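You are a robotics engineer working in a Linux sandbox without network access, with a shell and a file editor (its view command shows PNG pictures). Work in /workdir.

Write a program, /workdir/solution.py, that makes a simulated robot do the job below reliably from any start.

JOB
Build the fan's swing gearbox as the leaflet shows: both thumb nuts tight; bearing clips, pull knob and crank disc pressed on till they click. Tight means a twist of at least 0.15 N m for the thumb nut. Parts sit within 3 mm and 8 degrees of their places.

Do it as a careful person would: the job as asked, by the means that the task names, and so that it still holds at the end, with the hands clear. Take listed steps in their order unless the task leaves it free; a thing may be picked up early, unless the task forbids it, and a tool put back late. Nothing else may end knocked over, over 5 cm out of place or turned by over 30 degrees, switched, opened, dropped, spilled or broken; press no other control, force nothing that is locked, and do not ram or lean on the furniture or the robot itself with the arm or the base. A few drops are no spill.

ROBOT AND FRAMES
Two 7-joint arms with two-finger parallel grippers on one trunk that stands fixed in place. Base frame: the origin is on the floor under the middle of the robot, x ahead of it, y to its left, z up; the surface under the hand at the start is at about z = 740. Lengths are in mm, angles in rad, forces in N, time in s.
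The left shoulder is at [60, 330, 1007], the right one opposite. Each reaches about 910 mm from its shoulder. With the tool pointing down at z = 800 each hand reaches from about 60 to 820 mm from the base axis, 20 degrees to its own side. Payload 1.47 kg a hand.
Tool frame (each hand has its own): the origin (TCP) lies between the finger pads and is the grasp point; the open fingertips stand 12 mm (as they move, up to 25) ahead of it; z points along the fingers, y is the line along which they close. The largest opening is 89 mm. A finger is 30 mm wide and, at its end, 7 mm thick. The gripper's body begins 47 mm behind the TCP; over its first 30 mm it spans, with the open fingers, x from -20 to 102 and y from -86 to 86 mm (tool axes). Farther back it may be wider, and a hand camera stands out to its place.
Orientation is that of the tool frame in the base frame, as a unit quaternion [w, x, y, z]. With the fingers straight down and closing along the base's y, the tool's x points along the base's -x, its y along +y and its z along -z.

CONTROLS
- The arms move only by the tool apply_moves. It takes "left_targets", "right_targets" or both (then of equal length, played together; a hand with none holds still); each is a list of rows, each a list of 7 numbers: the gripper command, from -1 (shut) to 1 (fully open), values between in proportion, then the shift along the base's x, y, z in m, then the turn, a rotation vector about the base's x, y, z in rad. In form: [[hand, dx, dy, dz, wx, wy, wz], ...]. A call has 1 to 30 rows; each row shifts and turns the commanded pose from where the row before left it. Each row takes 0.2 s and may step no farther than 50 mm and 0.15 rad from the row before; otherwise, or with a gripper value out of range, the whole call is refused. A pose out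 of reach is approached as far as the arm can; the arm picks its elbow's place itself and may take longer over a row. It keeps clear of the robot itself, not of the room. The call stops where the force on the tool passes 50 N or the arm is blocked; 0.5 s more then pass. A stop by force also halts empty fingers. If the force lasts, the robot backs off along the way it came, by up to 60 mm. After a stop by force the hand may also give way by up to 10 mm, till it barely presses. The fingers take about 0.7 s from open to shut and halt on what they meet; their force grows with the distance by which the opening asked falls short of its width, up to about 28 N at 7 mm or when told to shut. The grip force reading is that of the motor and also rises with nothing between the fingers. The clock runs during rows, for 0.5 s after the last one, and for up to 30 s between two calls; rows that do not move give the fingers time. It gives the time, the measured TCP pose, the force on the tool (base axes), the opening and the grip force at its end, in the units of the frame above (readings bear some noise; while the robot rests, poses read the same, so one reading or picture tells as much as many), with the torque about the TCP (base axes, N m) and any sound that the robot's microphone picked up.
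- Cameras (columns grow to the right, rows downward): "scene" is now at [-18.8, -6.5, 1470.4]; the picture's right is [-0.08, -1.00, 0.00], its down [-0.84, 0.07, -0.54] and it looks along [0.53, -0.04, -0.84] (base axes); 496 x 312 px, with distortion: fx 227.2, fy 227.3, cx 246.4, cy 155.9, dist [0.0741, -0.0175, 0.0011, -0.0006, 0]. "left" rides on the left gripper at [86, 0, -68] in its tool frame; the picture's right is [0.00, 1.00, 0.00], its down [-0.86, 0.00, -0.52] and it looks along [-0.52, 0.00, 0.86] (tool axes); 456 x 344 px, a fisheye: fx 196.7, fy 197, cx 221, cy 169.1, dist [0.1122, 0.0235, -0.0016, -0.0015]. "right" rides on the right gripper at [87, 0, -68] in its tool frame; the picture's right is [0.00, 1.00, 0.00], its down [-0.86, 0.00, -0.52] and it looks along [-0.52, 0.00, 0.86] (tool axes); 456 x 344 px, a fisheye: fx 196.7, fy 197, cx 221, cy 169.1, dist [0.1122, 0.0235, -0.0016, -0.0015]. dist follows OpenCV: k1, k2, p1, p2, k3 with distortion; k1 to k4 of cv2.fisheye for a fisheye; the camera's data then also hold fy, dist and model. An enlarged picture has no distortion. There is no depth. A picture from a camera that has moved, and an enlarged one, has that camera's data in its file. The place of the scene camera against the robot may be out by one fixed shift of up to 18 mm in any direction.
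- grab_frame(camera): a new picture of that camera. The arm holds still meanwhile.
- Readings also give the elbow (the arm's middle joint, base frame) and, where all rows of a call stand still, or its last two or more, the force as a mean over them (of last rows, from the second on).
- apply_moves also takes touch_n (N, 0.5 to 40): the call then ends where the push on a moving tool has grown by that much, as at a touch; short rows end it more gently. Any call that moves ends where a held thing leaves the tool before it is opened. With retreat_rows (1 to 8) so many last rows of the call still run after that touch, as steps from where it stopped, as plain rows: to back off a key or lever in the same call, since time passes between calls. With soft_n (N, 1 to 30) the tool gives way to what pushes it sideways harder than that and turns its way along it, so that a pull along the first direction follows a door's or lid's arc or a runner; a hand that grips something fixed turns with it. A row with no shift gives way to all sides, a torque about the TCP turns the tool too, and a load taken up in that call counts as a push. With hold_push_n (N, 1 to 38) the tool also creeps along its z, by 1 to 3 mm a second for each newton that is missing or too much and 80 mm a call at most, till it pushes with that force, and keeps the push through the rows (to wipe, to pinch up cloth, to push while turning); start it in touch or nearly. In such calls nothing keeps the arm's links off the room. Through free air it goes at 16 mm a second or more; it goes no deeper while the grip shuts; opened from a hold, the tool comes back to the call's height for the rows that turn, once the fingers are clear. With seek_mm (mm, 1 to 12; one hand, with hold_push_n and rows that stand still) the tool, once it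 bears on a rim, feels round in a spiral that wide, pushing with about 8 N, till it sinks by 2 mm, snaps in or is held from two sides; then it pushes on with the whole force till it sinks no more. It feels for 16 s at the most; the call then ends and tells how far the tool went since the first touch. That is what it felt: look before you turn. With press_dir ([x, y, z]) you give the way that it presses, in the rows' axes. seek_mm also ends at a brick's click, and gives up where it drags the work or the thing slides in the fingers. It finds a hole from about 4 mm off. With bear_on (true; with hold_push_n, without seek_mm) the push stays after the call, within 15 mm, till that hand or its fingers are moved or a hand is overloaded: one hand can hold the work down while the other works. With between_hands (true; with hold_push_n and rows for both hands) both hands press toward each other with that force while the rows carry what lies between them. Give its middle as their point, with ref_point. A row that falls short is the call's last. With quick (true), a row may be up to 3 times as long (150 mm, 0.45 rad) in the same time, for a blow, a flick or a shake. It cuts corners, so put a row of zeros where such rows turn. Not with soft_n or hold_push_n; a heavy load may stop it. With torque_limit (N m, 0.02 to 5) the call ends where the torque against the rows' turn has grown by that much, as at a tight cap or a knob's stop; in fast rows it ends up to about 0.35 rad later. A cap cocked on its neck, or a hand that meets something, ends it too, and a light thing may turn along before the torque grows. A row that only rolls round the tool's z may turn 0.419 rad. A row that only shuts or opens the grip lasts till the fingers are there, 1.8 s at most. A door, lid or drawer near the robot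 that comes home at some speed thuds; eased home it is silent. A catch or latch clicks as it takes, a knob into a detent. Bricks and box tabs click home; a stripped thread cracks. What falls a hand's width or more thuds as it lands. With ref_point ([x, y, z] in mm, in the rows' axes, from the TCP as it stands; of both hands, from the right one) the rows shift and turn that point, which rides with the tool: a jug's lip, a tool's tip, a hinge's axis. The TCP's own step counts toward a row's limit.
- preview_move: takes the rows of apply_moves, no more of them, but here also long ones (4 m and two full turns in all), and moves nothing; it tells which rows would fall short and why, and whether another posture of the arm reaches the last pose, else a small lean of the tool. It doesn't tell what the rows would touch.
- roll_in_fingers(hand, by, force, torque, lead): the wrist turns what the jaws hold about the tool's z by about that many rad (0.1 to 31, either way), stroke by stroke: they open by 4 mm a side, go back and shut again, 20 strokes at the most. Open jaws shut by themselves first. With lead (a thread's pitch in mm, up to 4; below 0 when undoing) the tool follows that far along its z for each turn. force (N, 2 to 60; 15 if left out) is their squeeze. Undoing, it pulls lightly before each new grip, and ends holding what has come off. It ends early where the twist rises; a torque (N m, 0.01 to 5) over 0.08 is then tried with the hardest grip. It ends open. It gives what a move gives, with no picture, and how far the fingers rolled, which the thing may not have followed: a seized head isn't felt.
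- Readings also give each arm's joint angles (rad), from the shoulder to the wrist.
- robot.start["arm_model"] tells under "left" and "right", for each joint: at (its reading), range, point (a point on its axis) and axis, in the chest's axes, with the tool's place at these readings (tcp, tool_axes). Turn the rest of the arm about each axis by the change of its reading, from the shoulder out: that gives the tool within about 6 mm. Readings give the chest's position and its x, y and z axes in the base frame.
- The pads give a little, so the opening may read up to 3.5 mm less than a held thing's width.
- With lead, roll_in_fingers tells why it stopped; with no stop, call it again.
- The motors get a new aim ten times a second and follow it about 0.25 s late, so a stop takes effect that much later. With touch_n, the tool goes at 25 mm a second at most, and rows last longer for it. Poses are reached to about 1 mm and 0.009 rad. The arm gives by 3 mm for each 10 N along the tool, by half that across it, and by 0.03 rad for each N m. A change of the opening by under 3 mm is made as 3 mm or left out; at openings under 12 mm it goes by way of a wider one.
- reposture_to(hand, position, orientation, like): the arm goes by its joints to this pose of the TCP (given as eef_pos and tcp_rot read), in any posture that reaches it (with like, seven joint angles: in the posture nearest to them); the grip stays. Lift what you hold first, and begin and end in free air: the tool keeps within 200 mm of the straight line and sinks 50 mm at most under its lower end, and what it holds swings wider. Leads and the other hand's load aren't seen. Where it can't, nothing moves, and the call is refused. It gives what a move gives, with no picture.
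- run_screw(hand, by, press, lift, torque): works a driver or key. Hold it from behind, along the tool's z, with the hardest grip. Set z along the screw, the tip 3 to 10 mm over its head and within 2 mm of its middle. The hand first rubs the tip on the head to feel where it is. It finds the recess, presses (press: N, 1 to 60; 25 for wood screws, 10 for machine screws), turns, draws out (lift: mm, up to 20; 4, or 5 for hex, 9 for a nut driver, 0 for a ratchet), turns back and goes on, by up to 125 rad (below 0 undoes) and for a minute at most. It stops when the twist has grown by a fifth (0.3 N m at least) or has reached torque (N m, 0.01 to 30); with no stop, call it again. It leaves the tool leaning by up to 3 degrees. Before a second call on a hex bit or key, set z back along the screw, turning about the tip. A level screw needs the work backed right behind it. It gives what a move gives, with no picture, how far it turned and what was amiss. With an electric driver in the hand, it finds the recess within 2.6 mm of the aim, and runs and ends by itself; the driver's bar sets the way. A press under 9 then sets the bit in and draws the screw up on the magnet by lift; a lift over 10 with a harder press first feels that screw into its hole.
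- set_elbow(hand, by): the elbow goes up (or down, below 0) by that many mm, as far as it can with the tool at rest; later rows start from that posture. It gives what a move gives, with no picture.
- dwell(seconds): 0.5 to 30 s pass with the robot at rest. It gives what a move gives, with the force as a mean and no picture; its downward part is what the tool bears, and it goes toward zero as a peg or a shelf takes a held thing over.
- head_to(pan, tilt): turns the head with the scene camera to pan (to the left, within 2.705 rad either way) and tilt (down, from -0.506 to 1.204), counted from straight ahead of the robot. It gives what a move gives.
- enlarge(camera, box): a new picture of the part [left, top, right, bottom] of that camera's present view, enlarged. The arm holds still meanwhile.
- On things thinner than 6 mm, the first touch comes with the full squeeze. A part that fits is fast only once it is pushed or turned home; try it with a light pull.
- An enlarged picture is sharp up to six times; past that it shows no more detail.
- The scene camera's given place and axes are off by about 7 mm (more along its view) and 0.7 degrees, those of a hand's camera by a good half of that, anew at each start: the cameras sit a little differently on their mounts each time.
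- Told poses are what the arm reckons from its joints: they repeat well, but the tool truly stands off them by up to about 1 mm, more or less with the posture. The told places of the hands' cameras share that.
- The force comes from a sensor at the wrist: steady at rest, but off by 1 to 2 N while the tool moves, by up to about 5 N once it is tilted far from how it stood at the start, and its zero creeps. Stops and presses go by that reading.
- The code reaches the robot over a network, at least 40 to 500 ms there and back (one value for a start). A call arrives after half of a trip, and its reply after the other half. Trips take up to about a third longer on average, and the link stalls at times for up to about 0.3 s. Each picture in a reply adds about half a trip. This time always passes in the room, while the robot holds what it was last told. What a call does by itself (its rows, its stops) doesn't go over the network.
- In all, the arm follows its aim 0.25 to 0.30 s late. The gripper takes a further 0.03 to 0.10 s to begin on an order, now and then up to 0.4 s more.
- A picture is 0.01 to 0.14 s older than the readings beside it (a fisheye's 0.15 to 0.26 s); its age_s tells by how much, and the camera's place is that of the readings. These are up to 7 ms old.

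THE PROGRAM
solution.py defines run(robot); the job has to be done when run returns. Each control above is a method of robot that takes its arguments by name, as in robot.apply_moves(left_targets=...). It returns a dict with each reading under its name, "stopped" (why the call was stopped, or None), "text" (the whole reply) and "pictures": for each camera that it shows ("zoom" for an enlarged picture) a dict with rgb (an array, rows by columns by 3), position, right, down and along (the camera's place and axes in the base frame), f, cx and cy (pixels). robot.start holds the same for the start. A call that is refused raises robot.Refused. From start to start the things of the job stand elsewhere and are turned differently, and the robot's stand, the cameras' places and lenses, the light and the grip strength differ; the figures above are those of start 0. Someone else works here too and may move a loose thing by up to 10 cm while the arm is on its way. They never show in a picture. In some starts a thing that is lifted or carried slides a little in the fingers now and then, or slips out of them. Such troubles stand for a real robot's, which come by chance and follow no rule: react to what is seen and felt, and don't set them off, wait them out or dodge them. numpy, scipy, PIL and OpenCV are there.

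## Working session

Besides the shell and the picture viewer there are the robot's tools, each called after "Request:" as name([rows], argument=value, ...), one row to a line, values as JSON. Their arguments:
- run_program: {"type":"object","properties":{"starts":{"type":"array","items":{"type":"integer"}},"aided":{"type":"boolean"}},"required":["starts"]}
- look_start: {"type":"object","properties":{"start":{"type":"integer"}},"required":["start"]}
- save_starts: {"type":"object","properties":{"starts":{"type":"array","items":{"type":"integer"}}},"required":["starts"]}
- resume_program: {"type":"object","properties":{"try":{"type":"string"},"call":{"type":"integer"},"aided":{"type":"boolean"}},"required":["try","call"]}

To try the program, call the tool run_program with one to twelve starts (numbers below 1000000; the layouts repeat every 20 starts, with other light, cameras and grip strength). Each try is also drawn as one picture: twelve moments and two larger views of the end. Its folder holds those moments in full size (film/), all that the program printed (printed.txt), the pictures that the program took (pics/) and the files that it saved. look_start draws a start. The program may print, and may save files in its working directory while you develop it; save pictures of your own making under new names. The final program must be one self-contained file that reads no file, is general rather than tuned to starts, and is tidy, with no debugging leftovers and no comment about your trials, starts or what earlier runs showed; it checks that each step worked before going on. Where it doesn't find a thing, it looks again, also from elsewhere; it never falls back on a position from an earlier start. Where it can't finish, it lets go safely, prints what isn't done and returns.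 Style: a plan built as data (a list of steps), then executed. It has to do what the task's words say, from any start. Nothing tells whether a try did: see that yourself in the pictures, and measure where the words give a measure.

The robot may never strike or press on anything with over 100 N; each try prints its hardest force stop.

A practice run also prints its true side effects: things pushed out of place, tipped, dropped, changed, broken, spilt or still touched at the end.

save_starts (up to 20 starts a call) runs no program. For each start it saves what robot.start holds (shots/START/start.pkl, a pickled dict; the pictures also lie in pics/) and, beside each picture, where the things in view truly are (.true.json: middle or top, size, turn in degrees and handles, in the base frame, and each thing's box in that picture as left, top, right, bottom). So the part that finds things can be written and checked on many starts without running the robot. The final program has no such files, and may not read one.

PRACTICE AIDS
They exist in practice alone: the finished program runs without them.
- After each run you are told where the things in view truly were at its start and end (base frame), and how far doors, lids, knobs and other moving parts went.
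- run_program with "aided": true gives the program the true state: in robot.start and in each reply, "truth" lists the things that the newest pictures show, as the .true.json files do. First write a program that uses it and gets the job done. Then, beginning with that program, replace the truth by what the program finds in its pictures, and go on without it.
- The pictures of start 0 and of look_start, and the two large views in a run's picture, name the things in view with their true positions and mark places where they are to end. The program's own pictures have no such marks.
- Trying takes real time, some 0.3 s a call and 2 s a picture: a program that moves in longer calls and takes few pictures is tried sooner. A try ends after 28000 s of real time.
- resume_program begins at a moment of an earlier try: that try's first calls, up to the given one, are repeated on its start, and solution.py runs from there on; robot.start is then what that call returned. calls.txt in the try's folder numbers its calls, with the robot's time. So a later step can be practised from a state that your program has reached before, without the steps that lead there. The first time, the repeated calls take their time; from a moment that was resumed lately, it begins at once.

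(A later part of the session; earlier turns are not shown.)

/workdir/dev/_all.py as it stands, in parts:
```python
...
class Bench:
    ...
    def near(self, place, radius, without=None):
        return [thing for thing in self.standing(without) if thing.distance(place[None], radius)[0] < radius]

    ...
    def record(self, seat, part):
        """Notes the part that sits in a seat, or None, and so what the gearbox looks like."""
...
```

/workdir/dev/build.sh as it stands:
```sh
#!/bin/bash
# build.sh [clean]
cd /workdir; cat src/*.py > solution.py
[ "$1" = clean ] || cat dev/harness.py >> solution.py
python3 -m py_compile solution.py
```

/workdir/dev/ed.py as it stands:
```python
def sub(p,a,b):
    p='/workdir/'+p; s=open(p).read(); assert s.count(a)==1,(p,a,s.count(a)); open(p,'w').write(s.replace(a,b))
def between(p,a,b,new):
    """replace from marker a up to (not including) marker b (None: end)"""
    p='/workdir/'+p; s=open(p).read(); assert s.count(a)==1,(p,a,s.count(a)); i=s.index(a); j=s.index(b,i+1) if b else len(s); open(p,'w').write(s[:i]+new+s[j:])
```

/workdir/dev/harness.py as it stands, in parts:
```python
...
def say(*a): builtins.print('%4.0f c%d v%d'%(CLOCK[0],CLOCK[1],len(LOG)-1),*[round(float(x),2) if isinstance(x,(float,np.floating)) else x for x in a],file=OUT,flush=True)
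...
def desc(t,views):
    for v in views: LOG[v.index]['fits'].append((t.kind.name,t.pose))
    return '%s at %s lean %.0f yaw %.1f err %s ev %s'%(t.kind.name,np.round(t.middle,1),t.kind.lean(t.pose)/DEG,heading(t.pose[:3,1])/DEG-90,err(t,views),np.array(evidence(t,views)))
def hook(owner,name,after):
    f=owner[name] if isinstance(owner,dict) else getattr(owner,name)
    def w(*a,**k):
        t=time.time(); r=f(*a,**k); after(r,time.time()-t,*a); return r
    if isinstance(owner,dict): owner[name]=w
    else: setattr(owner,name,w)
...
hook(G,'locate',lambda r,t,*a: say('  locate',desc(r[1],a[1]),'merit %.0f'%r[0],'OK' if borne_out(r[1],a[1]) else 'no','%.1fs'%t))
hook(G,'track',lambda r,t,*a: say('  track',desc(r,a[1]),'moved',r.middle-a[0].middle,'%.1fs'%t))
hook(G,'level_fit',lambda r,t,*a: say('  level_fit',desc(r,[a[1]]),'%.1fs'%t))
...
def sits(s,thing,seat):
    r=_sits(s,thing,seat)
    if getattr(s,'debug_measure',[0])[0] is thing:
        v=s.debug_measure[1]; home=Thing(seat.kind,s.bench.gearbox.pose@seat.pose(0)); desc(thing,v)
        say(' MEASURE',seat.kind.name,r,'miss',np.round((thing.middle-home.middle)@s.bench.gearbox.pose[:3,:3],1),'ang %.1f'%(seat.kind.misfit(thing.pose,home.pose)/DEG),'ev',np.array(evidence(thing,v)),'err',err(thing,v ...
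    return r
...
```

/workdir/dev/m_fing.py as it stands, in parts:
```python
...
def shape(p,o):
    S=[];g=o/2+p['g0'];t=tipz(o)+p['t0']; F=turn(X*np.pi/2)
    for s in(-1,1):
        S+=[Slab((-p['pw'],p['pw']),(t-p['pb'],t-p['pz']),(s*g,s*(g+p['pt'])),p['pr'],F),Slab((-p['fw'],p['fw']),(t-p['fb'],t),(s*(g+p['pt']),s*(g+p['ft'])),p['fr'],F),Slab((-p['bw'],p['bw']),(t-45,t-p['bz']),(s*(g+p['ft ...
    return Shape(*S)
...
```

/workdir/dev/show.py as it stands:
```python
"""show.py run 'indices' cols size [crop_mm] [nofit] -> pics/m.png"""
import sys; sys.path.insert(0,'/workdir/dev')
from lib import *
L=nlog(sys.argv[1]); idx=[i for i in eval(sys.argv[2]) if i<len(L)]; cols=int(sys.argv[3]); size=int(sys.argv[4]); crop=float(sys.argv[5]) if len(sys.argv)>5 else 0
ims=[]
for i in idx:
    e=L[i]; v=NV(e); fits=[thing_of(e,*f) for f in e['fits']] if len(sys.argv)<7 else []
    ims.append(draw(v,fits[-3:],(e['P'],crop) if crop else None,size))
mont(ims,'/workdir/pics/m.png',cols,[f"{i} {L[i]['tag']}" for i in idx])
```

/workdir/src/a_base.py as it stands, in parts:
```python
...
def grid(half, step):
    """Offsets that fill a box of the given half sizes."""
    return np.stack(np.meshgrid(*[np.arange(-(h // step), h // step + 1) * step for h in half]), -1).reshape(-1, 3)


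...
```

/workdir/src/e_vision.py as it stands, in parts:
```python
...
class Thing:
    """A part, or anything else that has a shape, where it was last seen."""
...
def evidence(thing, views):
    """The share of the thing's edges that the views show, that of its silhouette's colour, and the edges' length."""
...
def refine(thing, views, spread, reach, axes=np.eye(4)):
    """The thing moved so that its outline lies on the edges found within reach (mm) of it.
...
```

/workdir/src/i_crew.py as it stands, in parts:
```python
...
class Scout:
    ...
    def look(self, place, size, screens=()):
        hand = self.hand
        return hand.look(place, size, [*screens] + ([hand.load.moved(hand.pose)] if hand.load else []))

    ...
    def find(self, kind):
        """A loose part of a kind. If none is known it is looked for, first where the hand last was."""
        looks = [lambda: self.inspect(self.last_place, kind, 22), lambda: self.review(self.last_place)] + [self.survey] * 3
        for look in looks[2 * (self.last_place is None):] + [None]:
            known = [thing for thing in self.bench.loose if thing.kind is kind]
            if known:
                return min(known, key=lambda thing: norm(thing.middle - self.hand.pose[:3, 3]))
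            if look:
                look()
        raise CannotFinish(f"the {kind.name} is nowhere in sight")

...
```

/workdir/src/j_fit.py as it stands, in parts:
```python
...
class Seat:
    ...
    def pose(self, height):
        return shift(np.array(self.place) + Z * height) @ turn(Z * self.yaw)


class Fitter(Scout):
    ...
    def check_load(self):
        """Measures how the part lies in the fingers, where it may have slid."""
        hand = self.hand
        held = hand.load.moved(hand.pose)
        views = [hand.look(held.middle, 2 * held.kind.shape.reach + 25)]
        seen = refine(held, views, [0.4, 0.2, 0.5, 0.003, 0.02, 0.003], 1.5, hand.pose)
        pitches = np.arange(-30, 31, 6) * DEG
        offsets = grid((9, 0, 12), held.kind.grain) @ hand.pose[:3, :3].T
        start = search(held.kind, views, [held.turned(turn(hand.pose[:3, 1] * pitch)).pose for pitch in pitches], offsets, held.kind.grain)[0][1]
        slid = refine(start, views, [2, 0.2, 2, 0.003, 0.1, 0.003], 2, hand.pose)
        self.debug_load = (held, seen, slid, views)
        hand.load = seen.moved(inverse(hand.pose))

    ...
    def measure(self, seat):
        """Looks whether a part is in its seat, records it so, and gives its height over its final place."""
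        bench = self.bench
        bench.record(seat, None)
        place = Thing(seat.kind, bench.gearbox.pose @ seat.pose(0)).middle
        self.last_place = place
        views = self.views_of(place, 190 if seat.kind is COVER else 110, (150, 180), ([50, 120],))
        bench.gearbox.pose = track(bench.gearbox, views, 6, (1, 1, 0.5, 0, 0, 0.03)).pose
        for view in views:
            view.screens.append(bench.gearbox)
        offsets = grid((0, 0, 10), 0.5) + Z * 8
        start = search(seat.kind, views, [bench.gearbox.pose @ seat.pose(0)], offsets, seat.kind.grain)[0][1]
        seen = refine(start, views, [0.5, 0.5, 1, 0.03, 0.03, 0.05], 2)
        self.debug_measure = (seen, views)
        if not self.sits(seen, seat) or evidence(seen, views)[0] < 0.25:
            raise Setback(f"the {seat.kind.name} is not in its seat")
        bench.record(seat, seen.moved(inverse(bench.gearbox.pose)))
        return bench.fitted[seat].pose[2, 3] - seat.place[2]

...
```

```bash
cd /workdir; grep -h "SURVEY\|PRINT\|CRASH" runs/023_start1*/out.txt | cut -c1-170; sed -n '/SURVEY/,$p' runs/023_start111/out.txt | grep -v " no " | cut -c1-200 | head -40
```

```text
 384 c183 v65 SURVEY missing [] board [552.93  -1.63 748.  ] -0.0 leaflet [789.82 112.14 740.  ] 6.62 223s
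 429 c213 v74 PRINT Trying to lay the worm in its bearings: the steel worm is not in its seat.
 738 c376 v133 SURVEY missing ['steel worm'] board [552.89  -0.02 748.  ] 0.03 leaflet [789.72 113.88 740.  ] 6.65 261s
1071 c551 v190 SURVEY missing ['steel worm'] board [552.53  -0.95 748.  ] 0.02 leaflet [789.38 112.91 740.  ] 6.64 288s
1318 c682 v241 SURVEY missing ['steel worm'] board [552.65   1.73 748.  ] -0.01 leaflet [789.57 115.45 740.  ] 6.61 219s
1318 c682 v241 PRINT Stopped: the steel worm is nowhere in sight. Not done: lay the worm in its bearings; put on the first bearing clip; press the first bearing clip home
 354 c171 v61 SURVEY missing [] board [551.82  49.51 748.  ] 0.05 leaflet [805.03 -26.61 740.  ] -7.65 187s
 372 c179 v63 PRINT Trying to lay the worm in its bearings: the steel worm is not where it was.
 436 c221 v75 PRINT Trying to lay the worm in its bearings: the steel worm is not in its seat.
 739 c385 v136 SURVEY missing ['steel worm'] board [551.88  51.56 748.  ] 0.08 leaflet [805.12 -24.43 740.  ] -7.62 235s
 988 c514 v183 SURVEY missing ['steel worm'] board [551.72  50.61 748.  ] 0.06 leaflet [804.93 -25.49 740.  ] -7.64 217s
1195 c623 v228 SURVEY missing ['steel worm'] board [551.64  51.31 748.  ] 0.02 leaflet [804.8  -24.96 740.  ] -7.68 180s
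1195 c623 v228 PRINT Stopped: the steel worm is nowhere in sight. Not done: lay the worm in its bearings; put on the first bearing clip; press the first bearing clip home
 426 c181 v63 SURVEY missing [] board [501.85  -1.45 748.  ] 0.04 leaflet [736.41  12.88 740.  ] 1.25 243s
 490 c215 v72 PRINT Trying to lay the worm in its bearings: the steel worm is not in its seat.
 827 c375 v133 SURVEY missing ['steel worm'] board [502.14   0.43 748.  ] 0.01 leaflet [736.71  14.63 740.  ] 1.21 266s
1144 c527 v190 SURVEY missing ['steel worm'] board [501.73  -0.52 748.  ] -0.01 leaflet [736.31  13.61 740.  ] 1.2 264s
1460 c668 v243 SURVEY missing ['steel worm'] board [501.73   0.45 748.  ] -0.01 leaflet [736.31  14.58 740.  ] 1.2 278s
1460 c668 v243 PRINT Stopped: the steel worm is nowhere in sight. Not done: lay the worm in its bearings; put on the first bearing clip; press the first bearing clip home
 336 c161 v61 SURVEY missing [] board [402.    -1.63 748.  ] -0.02 leaflet [658.98 110.73 740.  ] -13.29 202s
 380 c191 v70 PRINT Trying to lay the worm in its bearings: the steel worm is not in its seat.
 640 c334 v125 SURVEY missing ['steel worm'] board [402.49   1.   748.  ] 0.06 leaflet [659.33 113.67 740.  ] -13.22 219s
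 867 c459 v172 SURVEY missing ['steel worm'] board [402.31  -0.45 748.  ] 0.05 leaflet [659.16 112.19 740.  ] -13.23 208s
1120 c580 v223 SURVEY missing ['steel worm'] board [402.17   0.54 748.  ] 0.01 leaflet [659.09 113.03 740.  ] -13.27 258s
1120 c580 v223 PRINT Stopped: the steel worm is nowhere in sight. Not done: lay the worm in its bearings; put on the first bearing clip; press the first bearing clip home
 336 c161 v61 SURVEY missing [] board [402.    -1.63 748.  ] -0.02 leaflet [658.98 110.73 740.  ] -13.29 202s
 336 c161 v61 STEP lay the worm in its bearings real 294 cpu 87
 336 c161 v61  grasp steel worm 3.40 left w47 o61 pitch -0 tip [ 0.  0. -2.] tool [286.2 250.5 773.9] yaw -95 tilt -0 1.6s
 344 c166 v62   track steel worm at [286.  250.8 752.9] lean 0 yaw -95.5 err [ 0.  -0.2 -0.1] ev [  0.43   0.52 178.63] moved [-0.17  0.27  0.  ] 0.0s
 349 c168 v62   feel free tips [-249.3 -152.    14.2] miss [-0.2 -0.4  0. ] F [ 0.   0.3 -0.2]
 349 c169 v63   track steel worm at [286.3 251.5 752.5] lean 0 yaw -95.8 err [ 0.3  0.5 -0.5] ev [  0.49   0.33 172.83] moved [ 0.23  0.67 -0.41] 0.0s
 350 c170 v63   feel free tips [-250.1 -151.3    4.7] miss [ 0.1 -0.2 -0.2] F [-0.6 -0.3 -0.4]
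 352 c171 v63   opening 46.8 asked 40
 356 c174 v64   load [-0.4  0.2 -0.7] pitch -0.0 [  0.61   0.53 163.83] err [-0.3  0.4  0.3] | slid [-1.4  0.2  0.2] pitch -0.0 [  0.55   0.59 163.81] 0.6s
 356 c174 v64  goal [437.   47.3 787.3] yaw -90 tilt 0 lean 0 0.0s
 360 c176 v65   track gear case at [436.8  -0.5 774.5] lean 0 yaw -90.1 err ? ev [   0.74    0.94 1760.25] moved [-0.31 -1.26 -0.01] 0.1s
 363 c178 v66   load [ 0.1 -0.3 -0.2] pitch -0.0 [  0.65  -0.18 163.8 ] err [-0.2  0.1  0.5] | slid [-5.8  0.3  5.3] pitch -0.0 [  0.57  -0.17 164.7 ] 0.6s
 367 c180 v66   feel free part [-46.8  -0.1  26.6] low 21.7 miss [-0.1  0.3 -0.2] F [-0.1 -0.3 -0.2]
 367 c181 v67   track gear case at [437.2  -0.1 774.7] lean 0 yaw -90.1 err ? ev [   0.72    0.84 1487.19] moved [0.38 0.42 0.18] 0.1s
 367 c182 v68   load [-0.2  0.3 -0.1] pitch 0.0 [  0.61  -0.05 163.84] err [0.  0.1 0.7] | slid [ 6.5  0.4 10.4] pitch 0.0 [  0.34   0.09 173.58] 0.8s
 370 c184 v68   feel TOUCH part [-46.1  -0.1  17.3] low 12.4 miss [-0.1 -0.4  0.7] F [-0.2  0.   0.2]
 380 c191 v70   track gearbox at [437.   -0.1 774.9] lean 0 yaw -90.1 err ? ev [   0.76    0.91 2856.71] moved [-0.14 -0.03  0.23] 0.2s
 380 c191 v70  MEASURE steel worm False miss [0.4 0.3 7.6] ang 1.7 ev [  0.37   0.1  337.45] err [ 0.4 -0.1  7.6]
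 380 c191 v70 PRINT Trying to lay the worm in its bearings: the steel worm is not in its seat.
 386 c196 v71   track gearbox at [437.   -0.4 774.9] lean 0 yaw -90.1 err ? ev [   0.69    0.96 1905.42] moved [-0.06 -0.31 -0.  ] 0.1s
 386 c196 v71   track pull knob at [293.7 -91.7 758.4] lean 90 yaw -215.1 err [-0.3 -0.7  0.4] ev [  0.57   0.77 208.22] moved [ 1.12  1.78 -0.  ] 0.0s
 386 c196 v71   track thumb nut at [331.1  -3.4 754.4] lean 0 yaw 0.0 err [ 0.1 -0.4  0.4] ev [  0.76   0.9  157.89] moved [0.09 0.05 0.  ] 0.0s
 386 c196 v71   track thumb nut at [317.4  78.7 754.4] lean 0 yaw -98.7 err [ 0.4 -0.3  0.4] ev [  0.75   0.91 166.08] moved [0.23 0.03 0.  ] 0.0s
 386 c196 v71   track clutch sleeve at [379.3  83.7 752.5] lean 0 yaw 66.4 err [ 0.3 -0.3  0.5] ev [  0.71   0.92 142.74] moved [ 0.41 -0.06 -0.  ] 0.0s
 386 c196 v71   track bearing clip at [499.4  80.5 752.5] lean 90 yaw -263.5 err [ 0.4 -0.5  0.5] ev [  0.59   0.72 142.49] moved [ 0.17 -0.22 -0.  ] 0.0s
 386 c196 v71   track short brass axle at [512.3 170.3 765. ] lean 0 yaw -91.1 err [ 0.3 -0.7 -0. ] ev [ 0.6   0.56 70.18] moved [ 0.13 -0.57  0.  ] 0.0s
 400 c206 v74   track gearbox at [436.9  -0.2 774.9] lean 0 yaw -90.1 err ? ev [   0.7     0.96 1903.88] moved [-0.04  0.27 -0.  ] 0.1s
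 400 c206 v74   track pull knob at [293.7 -91.4 758.4] lean 90 yaw -214.6 err [-0.3 -0.4  0.4] ev [  0.58   0.78 208.21] moved [ 1.12  2.03 -0.  ] 0.0s
 400 c206 v74   track thumb nut at [331.1  -3.1 754.4] lean 0 yaw 0.0 err [ 0.1 -0.1  0.4] ev [  0.76   0.9  158.04] moved [0.1  0.31 0.  ] 0.0s
 400 c206 v74   track thumb nut at [317.3  79.  754.4] lean 0 yaw -98.7 err [ 0.3 -0.   0.4] ev [  0.71   0.9  166.32] moved [0.2  0.31 0.  ] 0.0s
 400 c206 v74   track clutch sleeve at [379.2  83.9 752.5] lean 0 yaw 66.4 err [ 0.2 -0.1  0.5] ev [  0.69   0.92 144.01] moved [ 0.37  0.15 -0.  ] 0.0s
 400 c206 v74   track bearing clip at [499.4  80.8 752.5] lean 90 yaw -263.1 err [ 0.4 -0.2  0.5] ev [  0.58   0.71 142.71] moved [ 0.14  0.08 -0.  ] 0.0s
 400 c206 v74   track short brass axle at [512.1 170.6 765. ] lean 0 yaw -91.1 err [ 0.1 -0.4 -0. ] ev [ 0.62  0.55 70.49] moved [-0.06 -0.27  0.  ] 0.0s
 470 c249 v91   locate gear cover at [ 525.4 -210.4  761.4] lean 0 yaw -256.9 err [0.4 0.6 0.4] ev [   0.89    0.95 1719.12] merit 1667 OK 2.6s
 480 c255 v93   locate large red gear at [ 302.  -144.2  756.6] lean 0 yaw -81.2 err [ 0.   0.8 -0.4] ev [  0.7    0.36 467.63] merit 223 OK 0.7s
 503 c260 v95   locate yellow double gear at [561.  311.9 759.9] lean 0 yaw -150.5 err [ 0.  -0.1 -0.1] ev [  0.65   0.62 580.99] merit 326 OK 0.9s
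 512 c266 v97   locate white worm wheel at [252.1 342.1 756.5] lean 0 yaw 0.0 err [0.1 0.1 0.5] ev [  0.72   0.57 562.39] merit 338 OK 0.7s
 522 c272 v99   locate crank disc at [228.9   2.5 756.9] lean 0 yaw -125.8 err [-0.1 -0.5 -0.1] ev [  0.79   0.85 468.22] merit 381 OK 12.3s
 539 c278 v101   locate pull knob at [293.5 -91.9 758.4] lean 90 yaw -215.6 err [-0.5 -0.9  0.4] ev [  0.78   0.77 353.38] merit 249 OK 1.5s
 546 c282 v103   locate thumb nut at [330.8  -3.4 754.4] lean 0 yaw -111.0 err [-0.2 -0.4  0.4] ev [  0.78   0.85 313.37] merit 252 OK 0.9s
```

```bash
cd /workdir; grep -h "MEASURE\|  load\|TOUCH" runs/023_start1{03,06,10}/out.txt | cut -c1-170; python3 dev/show.py 023_start111 '[62,63,64,65,67,68,69,70]' 4 400
```

```text
 403 c194 v68   load [0.6 0.  0.2] pitch 0.0 [  0.64   0.42 162.8 ] err [ 0.1 -0.3 -0.1] | slid [-10.1  -0.3  10.3] pitch 24.0 [  0.33   0.72 172.91] 0.6s
 410 c198 v70   load [ 0.1 -0.1  0. ] pitch -0.0 [  0.64  -0.22 162.81] err [ 0.5 -0.2 -0.4] | slid [-0.9 -0.1  1.1] pitch 24.0 [  0.63  -0.17 162.87] 0.7s
 414 c202 v72   load [-0.1  0.3 -0.5] pitch 0.0 [  0.62   0.05 162.84] err [-0.4  0.1 -0.5] | slid [-5.  -0.3  4.5] pitch 0.0 [  0.55   0.03 165.46] 0.9s
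 429 c213 v74  MEASURE steel worm False miss [-1.  -0.2 15.9] ang 2.0 ev [  0.33  -0.01 332.44] err [-0.1  0.3 15.2]
 408 c202 v69   load [0.5 0.1 0.8] pitch -0.0 [  0.46   0.34 168.83] err [-0.3  0.3 -0.5] | slid [-0.5  0.   1.7] pitch 6.0 [  0.44   0.33 169.44] 0.6s
 419 c208 v71   load [ 0.1 -0.  -0.1] pitch -0.0 [  0.63  -0.15 168.85] err [ 0.2  0.4 -0.8] | slid [-0.7 -0.1  0.6] pitch 0.0 [  0.62  -0.15 168.82] 0.6s
 423 c212 v73   load [ 0.1  0.  -0.1] pitch -0.0 [  0.61   0.   168.87] err [-0.5 -0.2 -1.1] | slid [-0.8 -0.1  0.7] pitch 0.0 [  0.59   0.   166.25] 0.9s
 427 c214 v73   feel TOUCH part [-46.4  -0.5  20.3] low 15.3 miss [-0.7  0.1  3.7] F [-0.2  0.3  0.3]
 436 c221 v75  MEASURE steel worm False miss [-1.  0. 16.] ang 2.7 ev [  0.33  -0.01 332.86] err [ 0.8  1.3 15.4]
 454 c194 v66   load [ 0.1 -0.1 -0.1] pitch -0.0 [  0.59   0.3  163.36] err [ 0.1 -0.4  0.9] | slid [-10.1   0.3   9.6] pitch -18.0 [  0.43   0.4  173.71] 0.8s
 467 c200 v68   load [ 0.1 -0.1  0.1] pitch -0.0 [  0.62  -0.14 163.34] err [-0.   0.7  0. ] | slid [-2.2 -0.2  2.3] pitch -30.0 [  0.58  -0.16 158.41] 0.8s
 472 c204 v70   load [-0.2 -0.3  0.1] pitch -0.0 [  0.56  -0.03 161.86] err [-0.3 -0.5 -0. ] | slid [ 7.  -0.3  8.6] pitch 0.0 [  0.34  -0.02 172.72] 1.1s
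 490 c215 v72  MEASURE steel worm False miss [0.3 0.5 5.5] ang 0.6 ev [  0.31   0.08 329.23] err [ 0.1 -0.8  5.1]
```

View /workdir/pics/m.png

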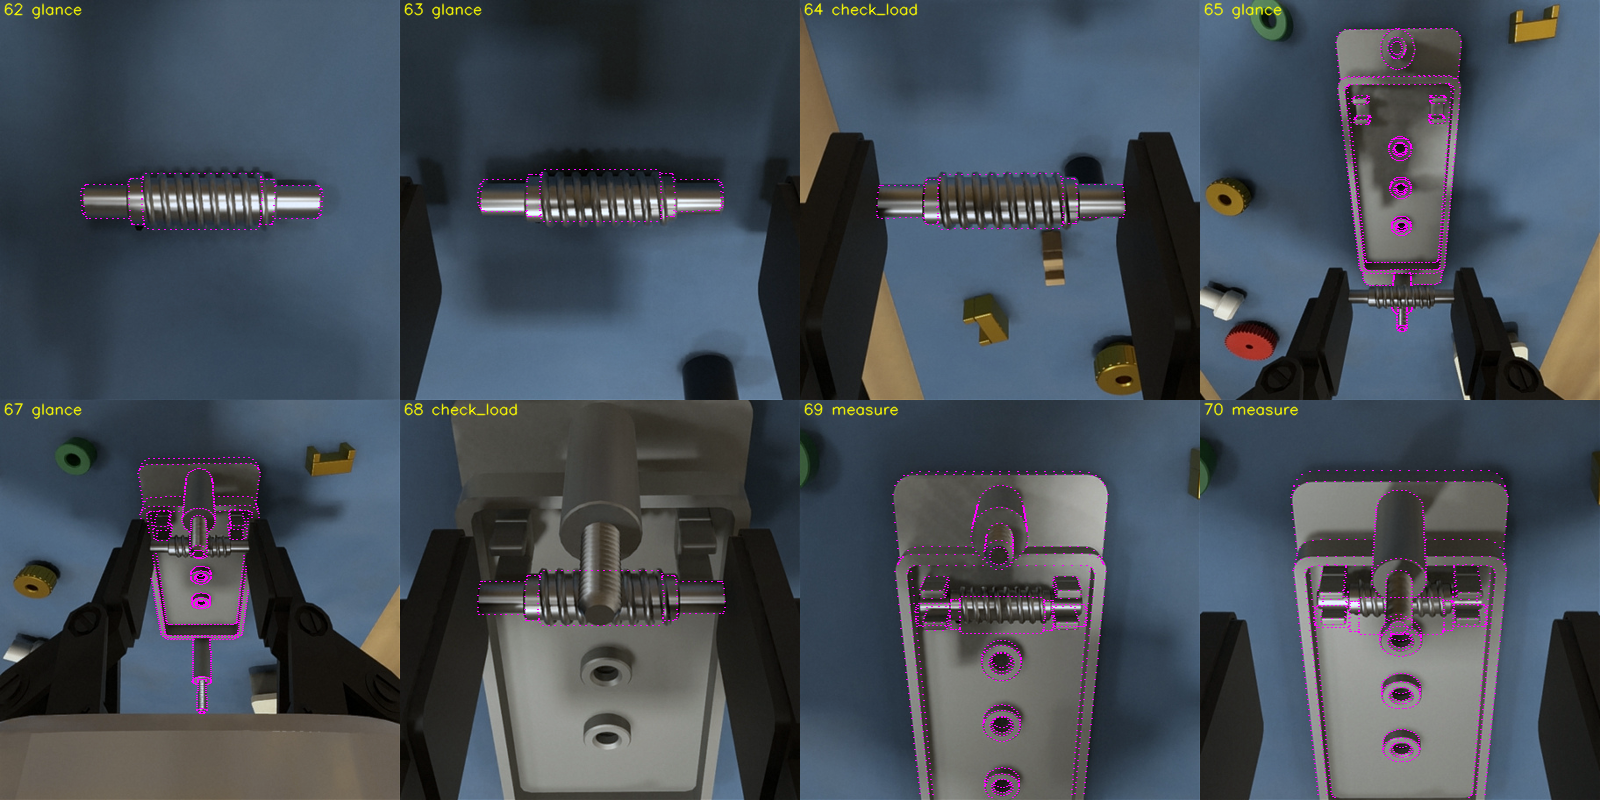

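```bash
cd /workdir; python3 - <<'EOF'
exec(open('/workdir/dev/ed.py').read())
between('src/j_fit.py',"        offsets = grid((0, 0, 10), 0.5)","        bench.record(seat, seen.moved",'''        starts = [Thing(seat.kind, bench.gearbox.pose @ seat.pose(height)) for height in np.arange(0, seat.proud + 1, 2)]
        seen = max((refine(start, views, [0.5, 0.5, 1, 0.03, 0.03, 0.05], 2) for start in starts), key=lambda fit: evidence(fit, views)[0])
        self.debug_measure = (seen, views)
        if not self.sits(seen, seat) or evidence(seen, views)[0] < 0.25:
            seen = starts[0]
''')
sub('src/i_crew.py',"[self.survey] * 3","[self.survey] * 1")
sub('src/j_fit.py',"views = [hand.look(held.middle, 2 * held.kind.shape.reach + 25)]","views = [hand.look(held.middle, 2 * held.kind.shape.reach + 25, self.bench.near(held.middle, 45))]")
sub('dev/harness.py',"hook(G,'track',lambda r,t,*a: say('  track',desc(r,a[1]),'moved',r.middle-a[0].middle,'%.1fs'%t))","hook(G,'track',lambda r,t,*a: say('  track',LOG[-1]['tag'],desc(r,a[1]),'moved',r.middle-a[0].middle))")
EOF
cat > dev/brief.sh <<'EOF'
#!/bin/bash
# brief.sh run [from-pattern] [to-pattern]
sed -n "/${2:-SURVEY}/,/${3:-ZZZZ}/p" /workdir/runs/$1*/out.txt | grep -v " no \|track review\|track measure\|feel free" | sed 's/  */ /g; s/\[ /[/g' | cut -c1-${W:-170}
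EOF
chmod +x dev/brief.sh; dev/build.sh
```

```text
(no output)
```

Request:
run_program(starts=[111,103,106,110,100,114], aided=true)

```text
start 111: the program ran to its end; ended at 934 s after 504 calls; force stops 0; side effects: none; picture: runs/024_start111/film.png
truly, at the start (base frame, mm): steel worm middle [286.0, 251.0, 753.0], turned -95.0 degrees; long steel axle middle [512.0, 259.0, 775.0], turned -90.0 degrees; short brass axle middle [512.0, 171.0, 765.0], turned -90.0 degrees; long steel axle middle [512.0, 215.0, 775.0], turned -90.0 degrees; white worm wheel middle [252.0, 342.0, 756.0], turned 98.0 degrees; yellow double gear middle [561.0, 312.0, 760.0], turned -165.0 degrees; gear spacer middle [306.0, 186.0, 756.0], turned 23.0 degrees; large red gear middle [302.0, -145.0, 757.0], turned -90.0 degrees; clutch sleeve middle [379.0, 84.0, 752.0], turned 151.0 degrees; gear cover middle [525.0, -211.0, 761.0], turned -77.0 degrees; bearing clip middle [264.0, 113.0, 752.0], turned 106.0 degrees; bearing clip middle [499.0, 81.0, 752.0], turned 6.0 degrees; thumb nut middle [331.0, -3.0, 754.0], turned 119.0 degrees; thumb nut middle [317.0, 79.0, 754.0], turned -27.0 degrees; pull knob middle [293.0, -93.0, 758.0], turned 144.0 degrees; crank disc middle [229.0, 3.0, 757.0], turned -125.0 degrees
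truly, at the end (base frame, mm): steel worm middle [437.0, 47.0, 762.0], turned 89.0 degrees; white worm wheel middle [252.0, 342.0, 756.0], turned 98.0 degrees; yellow double gear middle [561.0, 312.0, 760.0], turned -165.0 degrees; gear spacer middle [306.0, 186.0, 756.0], turned 23.0 degrees; large red gear middle [302.0, -145.0, 757.0], turned -90.0 degrees; clutch sleeve middle [379.0, 84.0, 752.0], turned 151.0 degrees; gear cover middle [525.0, -211.0, 761.0], turned -77.0 degrees; bearing clip middle [419.0, 47.0, 768.0], turned 89.0 degrees; bearing clip middle [457.0, 47.0, 768.0], turned -90.0 degrees; thumb nut middle [331.0, -3.0, 754.0], turned 119.0 degrees; thumb nut middle [317.0, 79.0, 754.0], turned -27.0 degrees; pull knob middle [294.0, -91.0, 758.0], turned 55.0 degrees; crank disc middle [229.0, 3.0, 757.0], turned -125.0 degrees; white plug middle [493.0, 575.0, 746.0], turned 90.0 degrees; red plug middle [493.0, 533.0, 746.0], turned 90.0 degrees; purple plug middle [493.0, 491.0, 746.0], turned 90.0 degrees

start 103: the program ran to its end; ended at 1102 s after 588 calls; force stops 0; side effects: none; picture: runs/024_start103/film.png
truly, at the start (base frame, mm): steel worm middle [468.0, 38.0, 753.0], turned -139.0 degrees; long steel axle middle [662.0, 259.0, 775.0], turned -90.0 degrees; long steel axle middle [662.0, 215.0, 775.0], turned -90.0 degrees; white worm wheel middle [715.0, 29.0, 756.0], turned 140.0 degrees; yellow double gear middle [514.0, -100.0, 760.0], turned 36.0 degrees; gear spacer middle [614.0, 375.0, 756.0], turned -88.0 degrees; large red gear middle [452.0, -145.0, 757.0], turned -90.0 degrees; clutch sleeve middle [683.0, -36.0, 752.0], turned -146.0 degrees; gear cover middle [609.0, -305.0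, 761.0], turned -98.0 degrees; bearing clip middle [414.0, 244.0, 752.0], turned 16.0 degrees; bearing clip middle [554.0, 338.0, 752.0], turned 74.0 degrees; thumb nut middle [515.0, -373.0, 754.0], turned 131.0 degrees; thumb nut middle [390.0, -326.0, 754.0], turned -156.0 degrees; pull knob middle [518.0, -42.0, 758.0], turned 75.0 degrees; crank disc middle [403.0, -103.0, 757.0], turned 3.0 degrees; blue work board middle [552.0, 0.0, 750.0], turned -90.0 degrees
truly, at the end (base frame, mm): steel worm middle [637.0, 42.0, 769.0], turned 86.0 degrees; long steel axle middle [641.0, 113.0, 786.0], turned -72.0 degrees; white worm wheel middle [511.0, 55.0, 756.0], turned 0.0 degrees; yellow double gear middle [514.0, -100.0, 760.0], turned 36.0 degrees; gear spacer middle [614.0, 375.0, 756.0], turned -88.0 degrees; large red gear middle [452.0, -145.0, 757.0], turned -90.0 degrees; gear cover middle [609.0, -305.0, 761.0], turned -98.0 degrees; bearing clip middle [551.0, 159.0, 754.0], turned 120.0 degrees; bearing clip middle [650.0, 56.0, 767.0], turned -94.0 degrees; thumb nut middle [515.0, -373.0, 754.0], turned 131.0 degrees; thumb nut middle [390.0, -326.0, 754.0], turned -156.0 degrees; pull knob middle [520.0, -42.0, 758.0], turned -15.0 degrees; crank disc middle [403.0, -103.0, 757.0], turned 3.0 degrees; white plug middle [643.0, 575.0, 746.0], turned 90.0 degrees; red plug middle [643.0, 533.0, 746.0], turned 90.0 degrees; purple plug middle [643.0, 491.0, 746.0], turned 90.0 degrees

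start 106: the program ran to its end; ended at 975 s after 505 calls; force stops 0; side effects: none; picture: runs/024_start106/film.png
truly, at the start (base frame, mm): steel worm middle [476.0, -22.0, 753.0], turned 128.0 degrees; long steel axle middle [662.0, 309.0, 775.0], turned -90.0 degrees; long steel axle middle [662.0, 265.0, 775.0], turned -90.0 degrees; white worm wheel middle [642.0, 403.0, 756.0], turned 34.0 degrees; yellow double gear middle [482.0, 407.0, 760.0], turned -173.0 degrees; gear spacer middle [496.0, 283.0, 756.0], turned 144.0 degrees; large red gear middle [452.0, -95.0, 757.0], turned -90.0 degrees; clutch sleeve middle [408.0, 10.0, 752.0], turned 138.0 degrees; gear cover middle [645.0, -223.0, 761.0], turned 165.0 degrees; bearing clip middle [401.0, -24.0, 752.0], turned -65.0 degrees; bearing clip middle [378.0, 216.0, 752.0], turned -170.0 degrees; thumb nut middle [516.0, -86.0, 754.0], turned -79.0 degrees; thumb nut middle [529.0, -318.0, 754.0], turned -39.0 degrees; pull knob middle [623.0, -68.0, 758.0], turned -35.0 degrees; crank disc middle [666.0, -11.0, 757.0], turned -61.0 degrees; blue work board middle [552.0, 50.0, 750.0], turned -90.0 degrees
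truly, at the end (base frame, mm): steel worm middle [587.0, 96.0, 762.0], turned -91.0 degrees; white worm wheel middle [642.0, 403.0, 756.0], turned 34.0 degrees; yellow double gear middle [482.0, 407.0, 760.0], turned -173.0 degrees; gear spacer middle [496.0, 283.0, 756.0], turned 144.0 degrees; large red gear middle [452.0, -95.0, 757.0], turned -90.0 degrees; clutch sleeve middle [408.0, 10.0, 752.0], turned 138.0 degrees; gear cover middle [645.0, -223.0, 761.0], turned 165.0 degrees; bearing clip middle [548.0, 200.0, 757.0], turned -50.0 degrees; bearing clip middle [569.0, 96.0, 768.0], turned -90.0 degrees; thumb nut middle [516.0, -86.0, 754.0], turned -79.0 degrees; thumb nut middle [529.0, -318.0, 754.0], turned -39.0 degrees; pull knob middle [625.0, -66.0, 758.0], turned 54.0 degrees; crank disc middle [666.0, -11.0, 757.0], turned -61.0 degrees; purple plug middle [643.0, 541.0, 746.0], turned 90.0 degrees; red plug middle [643.0, 583.0, 746.0], turned 90.0 degrees; white plug middle [643.0, 625.0, 746.0], turned 90.0 degrees

start 110: the program ran to its end; ended at 1126 s after 529 calls; force stops 0; side effects: none; picture: runs/024_start110/film.png
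truly, at the start (base frame, mm): steel worm middle [337.0, 48.0, 753.0], turned -90.0 degrees; long steel axle middle [612.0, 259.0, 775.0], turned -90.0 degrees; long steel axle middle [612.0, 215.0, 775.0], turned -90.0 degrees; white worm wheel middle [662.0, 128.0, 756.0], turned 10.0 degrees; yellow double gear middle [622.0, 8.0, 760.0], turned -170.0 degrees; gear spacer middle [478.0, 291.0, 756.0], turned -64.0 degrees; large red gear middle [402.0, -145.0, 757.0], turned -90.0 degrees; clutch sleeve middle [482.0, -119.0, 752.0], turned -98.0 degrees; gear cover middle [529.0, -346.0, 761.0], turned -14.0 degrees; bearing clip middle [474.0, -75.0, 752.0], turned 135.0 degrees; bearing clip middle [531.0, 189.0, 752.0], turned 5.0 degrees; thumb nut middle [593.0, 130.0, 754.0], turned 0.0 degrees; thumb nut middle [425.0, -97.0, 754.0], turned -145.0 degrees; pull knob middle [610.0, -80.0, 758.0], turned -84.0 degrees; crank disc middle [360.0, -328.0, 757.0], turned -86.0 degrees; gear case middle [537.0, 0.0, 774.0], turned -90.0 degrees
truly, at the end (base frame, mm): steel worm middle [546.0, 48.0, 762.0], turned 86.0 degrees; white worm wheel middle [662.0, 128.0, 756.0], turned 10.0 degrees; yellow double gear middle [622.0, 8.0, 760.0], turned -170.0 degrees; gear spacer middle [478.0, 291.0, 756.0], turned -64.0 degrees; large red gear middle [402.0, -145.0, 757.0], turned -90.0 degrees; clutch sleeve middle [482.0, -119.0, 752.0], turned -98.0 degrees; gear cover middle [529.0, -346.0, 761.0], turned -14.0 degrees; bearing clip middle [565.0, 47.0, 768.0], turned 87.0 degrees; bearing clip middle [527.0, 49.0, 768.0], turned -94.0 degrees; thumb nut middle [593.0, 130.0, 754.0], turned 0.0 degrees; thumb nut middle [425.0, -97.0, 754.0], turned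 -145.0 degrees; pull knob middle [612.0, -80.0, 758.0], turned 6.0 degrees; crank disc middle [360.0, -328.0, 757.0], turned -86.0 degrees; white plug middle [593.0, 575.0, 746.0], turned 90.0 degrees; red plug middle [593.0, 533.0, 746.0], turned 90.0 degrees; purple plug middle [593.0, 491.0, 746.0], turned 90.0 degrees

start 100: the program ran to its end; ended at 879 s after 466 calls; force stops 0; side effects: none; picture: runs/024_start100/film.png
truly, at the start (base frame, mm): steel worm middle [498.0, 210.0, 753.0], turned -137.0 degrees; long steel axle middle [562.0, 209.0, 775.0], turned -90.0 degrees; long steel axle middle [562.0, 165.0, 775.0], turned -90.0 degrees; white worm wheel middle [298.0, -33.0, 756.0], turned 173.0 degrees; yellow double gear middle [418.0, 13.0, 760.0], turned 26.0 degrees; gear spacer middle [418.0, 80.0, 756.0], turned -167.0 degrees; large red gear middle [352.0, -195.0, 757.0], turned -90.0 degrees; clutch sleeve middle [271.0, 23.0, 749.0], turned -90.0 degrees; gear cover middle [464.0, -275.0, 761.0], turned -8.0 degrees; bearing clip middle [412.0, -119.0, 752.0], turned -126.0 degrees; bearing clip middle [513.0, 323.0, 752.0], turned -143.0 degrees; thumb nut middle [640.0, -142.0, 746.0], turned -89.0 degrees; thumb nut middle [552.0, -36.0, 754.0], turned 124.0 degrees; pull knob middle [324.0, -102.0, 758.0], turned -137.0 degrees; crank disc middle [571.0, -134.0, 757.0], turned -93.0 degrees; gear case middle [487.0, -50.0, 774.0], turned -90.0 degrees
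truly, at the end (base frame, mm): steel worm middle [484.0, -4.0, 762.0], turned 91.0 degrees; short brass axle middle [385.0, -42.0, 751.0], turned 101.0 degrees; white worm wheel middle [298.0, -33.0, 756.0], turned 173.0 degrees; yellow double gear middle [418.0, 13.0, 760.0], turned 26.0 degrees; gear spacer middle [418.0, 80.0, 756.0], turned -167.0 degrees; large red gear middle [352.0, -195.0, 757.0], turned -90.0 degrees; clutch sleeve middle [271.0, 24.0, 749.0], turned -93.0 degrees; gear cover middle [464.0, -275.0, 761.0], turned -8.0 degrees; bearing clip middle [390.0, -74.0, 754.0], turned 135.0 degrees; bearing clip middle [466.0, -4.0, 768.0], turned -89.0 degrees; thumb nut middle [640.0, -142.0, 746.0], turned -89.0 degrees; thumb nut middle [552.0, -36.0, 754.0], turned 124.0 degrees; pull knob middle [325.0, -103.0, 758.0], turned -48.0 degrees; crank disc middle [571.0, -134.0, 757.0], turned -93.0 degrees; white plug middle [543.0, 525.0, 746.0], turned 90.0 degrees; red plug middle [543.0, 483.0, 746.0], turned 90.0 degrees

start 114: the program ran to its end; ended at 1174 s after 593 calls; force stops 0; side effects: none; picture: runs/024_start114/film.png
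truly, at the start (base frame, mm): steel worm middle [360.0, -4.0, 753.0], turned 109.0 degrees; long steel axle middle [612.0, 259.0, 775.0], turned -90.0 degrees; short brass axle middle [612.0, 171.0, 765.0], turned -90.0 degrees; long steel axle middle [612.0, 215.0, 775.0], turned -90.0 degrees; white worm wheel middle [456.0, 80.0, 756.0], turned -60.0 degrees; yellow double gear middle [441.0, -28.0, 760.0], turned 180.0 degrees; gear spacer middle [636.0, 22.0, 756.0], turned 69.0 degrees; large red gear middle [402.0, -145.0, 757.0], turned -90.0 degrees; clutch sleeve middle [454.0, -313.0, 752.0], turned 36.0 degrees; gear cover middle [603.0, -147.0, 761.0], turned 168.0 degrees; bearing clip middle [313.0, 231.0, 746.0], turned -47.0 degrees; bearing clip middle [449.0, 150.0, 752.0], turned -23.0 degrees; thumb nut middle [336.0, -186.0, 754.0], turned 118.0 degrees; thumb nut middle [353.0, 78.0, 754.0], turned 71.0 degrees; pull knob middle [469.0, -183.0, 758.0], turned -100.0 degrees; crank disc middle [377.0, -337.0, 757.0], turned -8.0 degrees
truly, at the end (base frame, mm): steel worm middle [537.0, 48.0, 762.0], turned 91.0 degrees; white worm wheel middle [456.0, 80.0, 756.0], turned -60.0 degrees; yellow double gear middle [441.0, -28.0, 760.0], turned 180.0 degrees; large red gear middle [402.0, -145.0, 757.0], turned -90.0 degrees; clutch sleeve middle [454.0, -313.0, 752.0], turned 36.0 degrees; gear cover middle [603.0, -147.0, 761.0], turned 168.0 degrees; bearing clip middle [518.0, 48.0, 768.0], turned -90.0 degrees; bearing clip middle [381.0, 20.0, 752.0], turned 135.0 degrees; thumb nut middle [336.0, -186.0, 754.0], turned 118.0 degrees; thumb nut middle [353.0, 78.0, 754.0], turned 71.0 degrees; pull knob middle [471.0, -183.0,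 758.0], turned -11.0 degrees; crank disc middle [377.0, -337.0, 757.0], turned -8.0 degrees; white plug middle [593.0, 575.0, 746.0], turned 90.0 degrees; red plug middle [593.0, 533.0, 746.0], turned 90.0 degrees; purple plug middle [593.0, 491.0, 746.0], turned 90.0 degrees; white lead middle [712.0, 575.0, 743.0]
```

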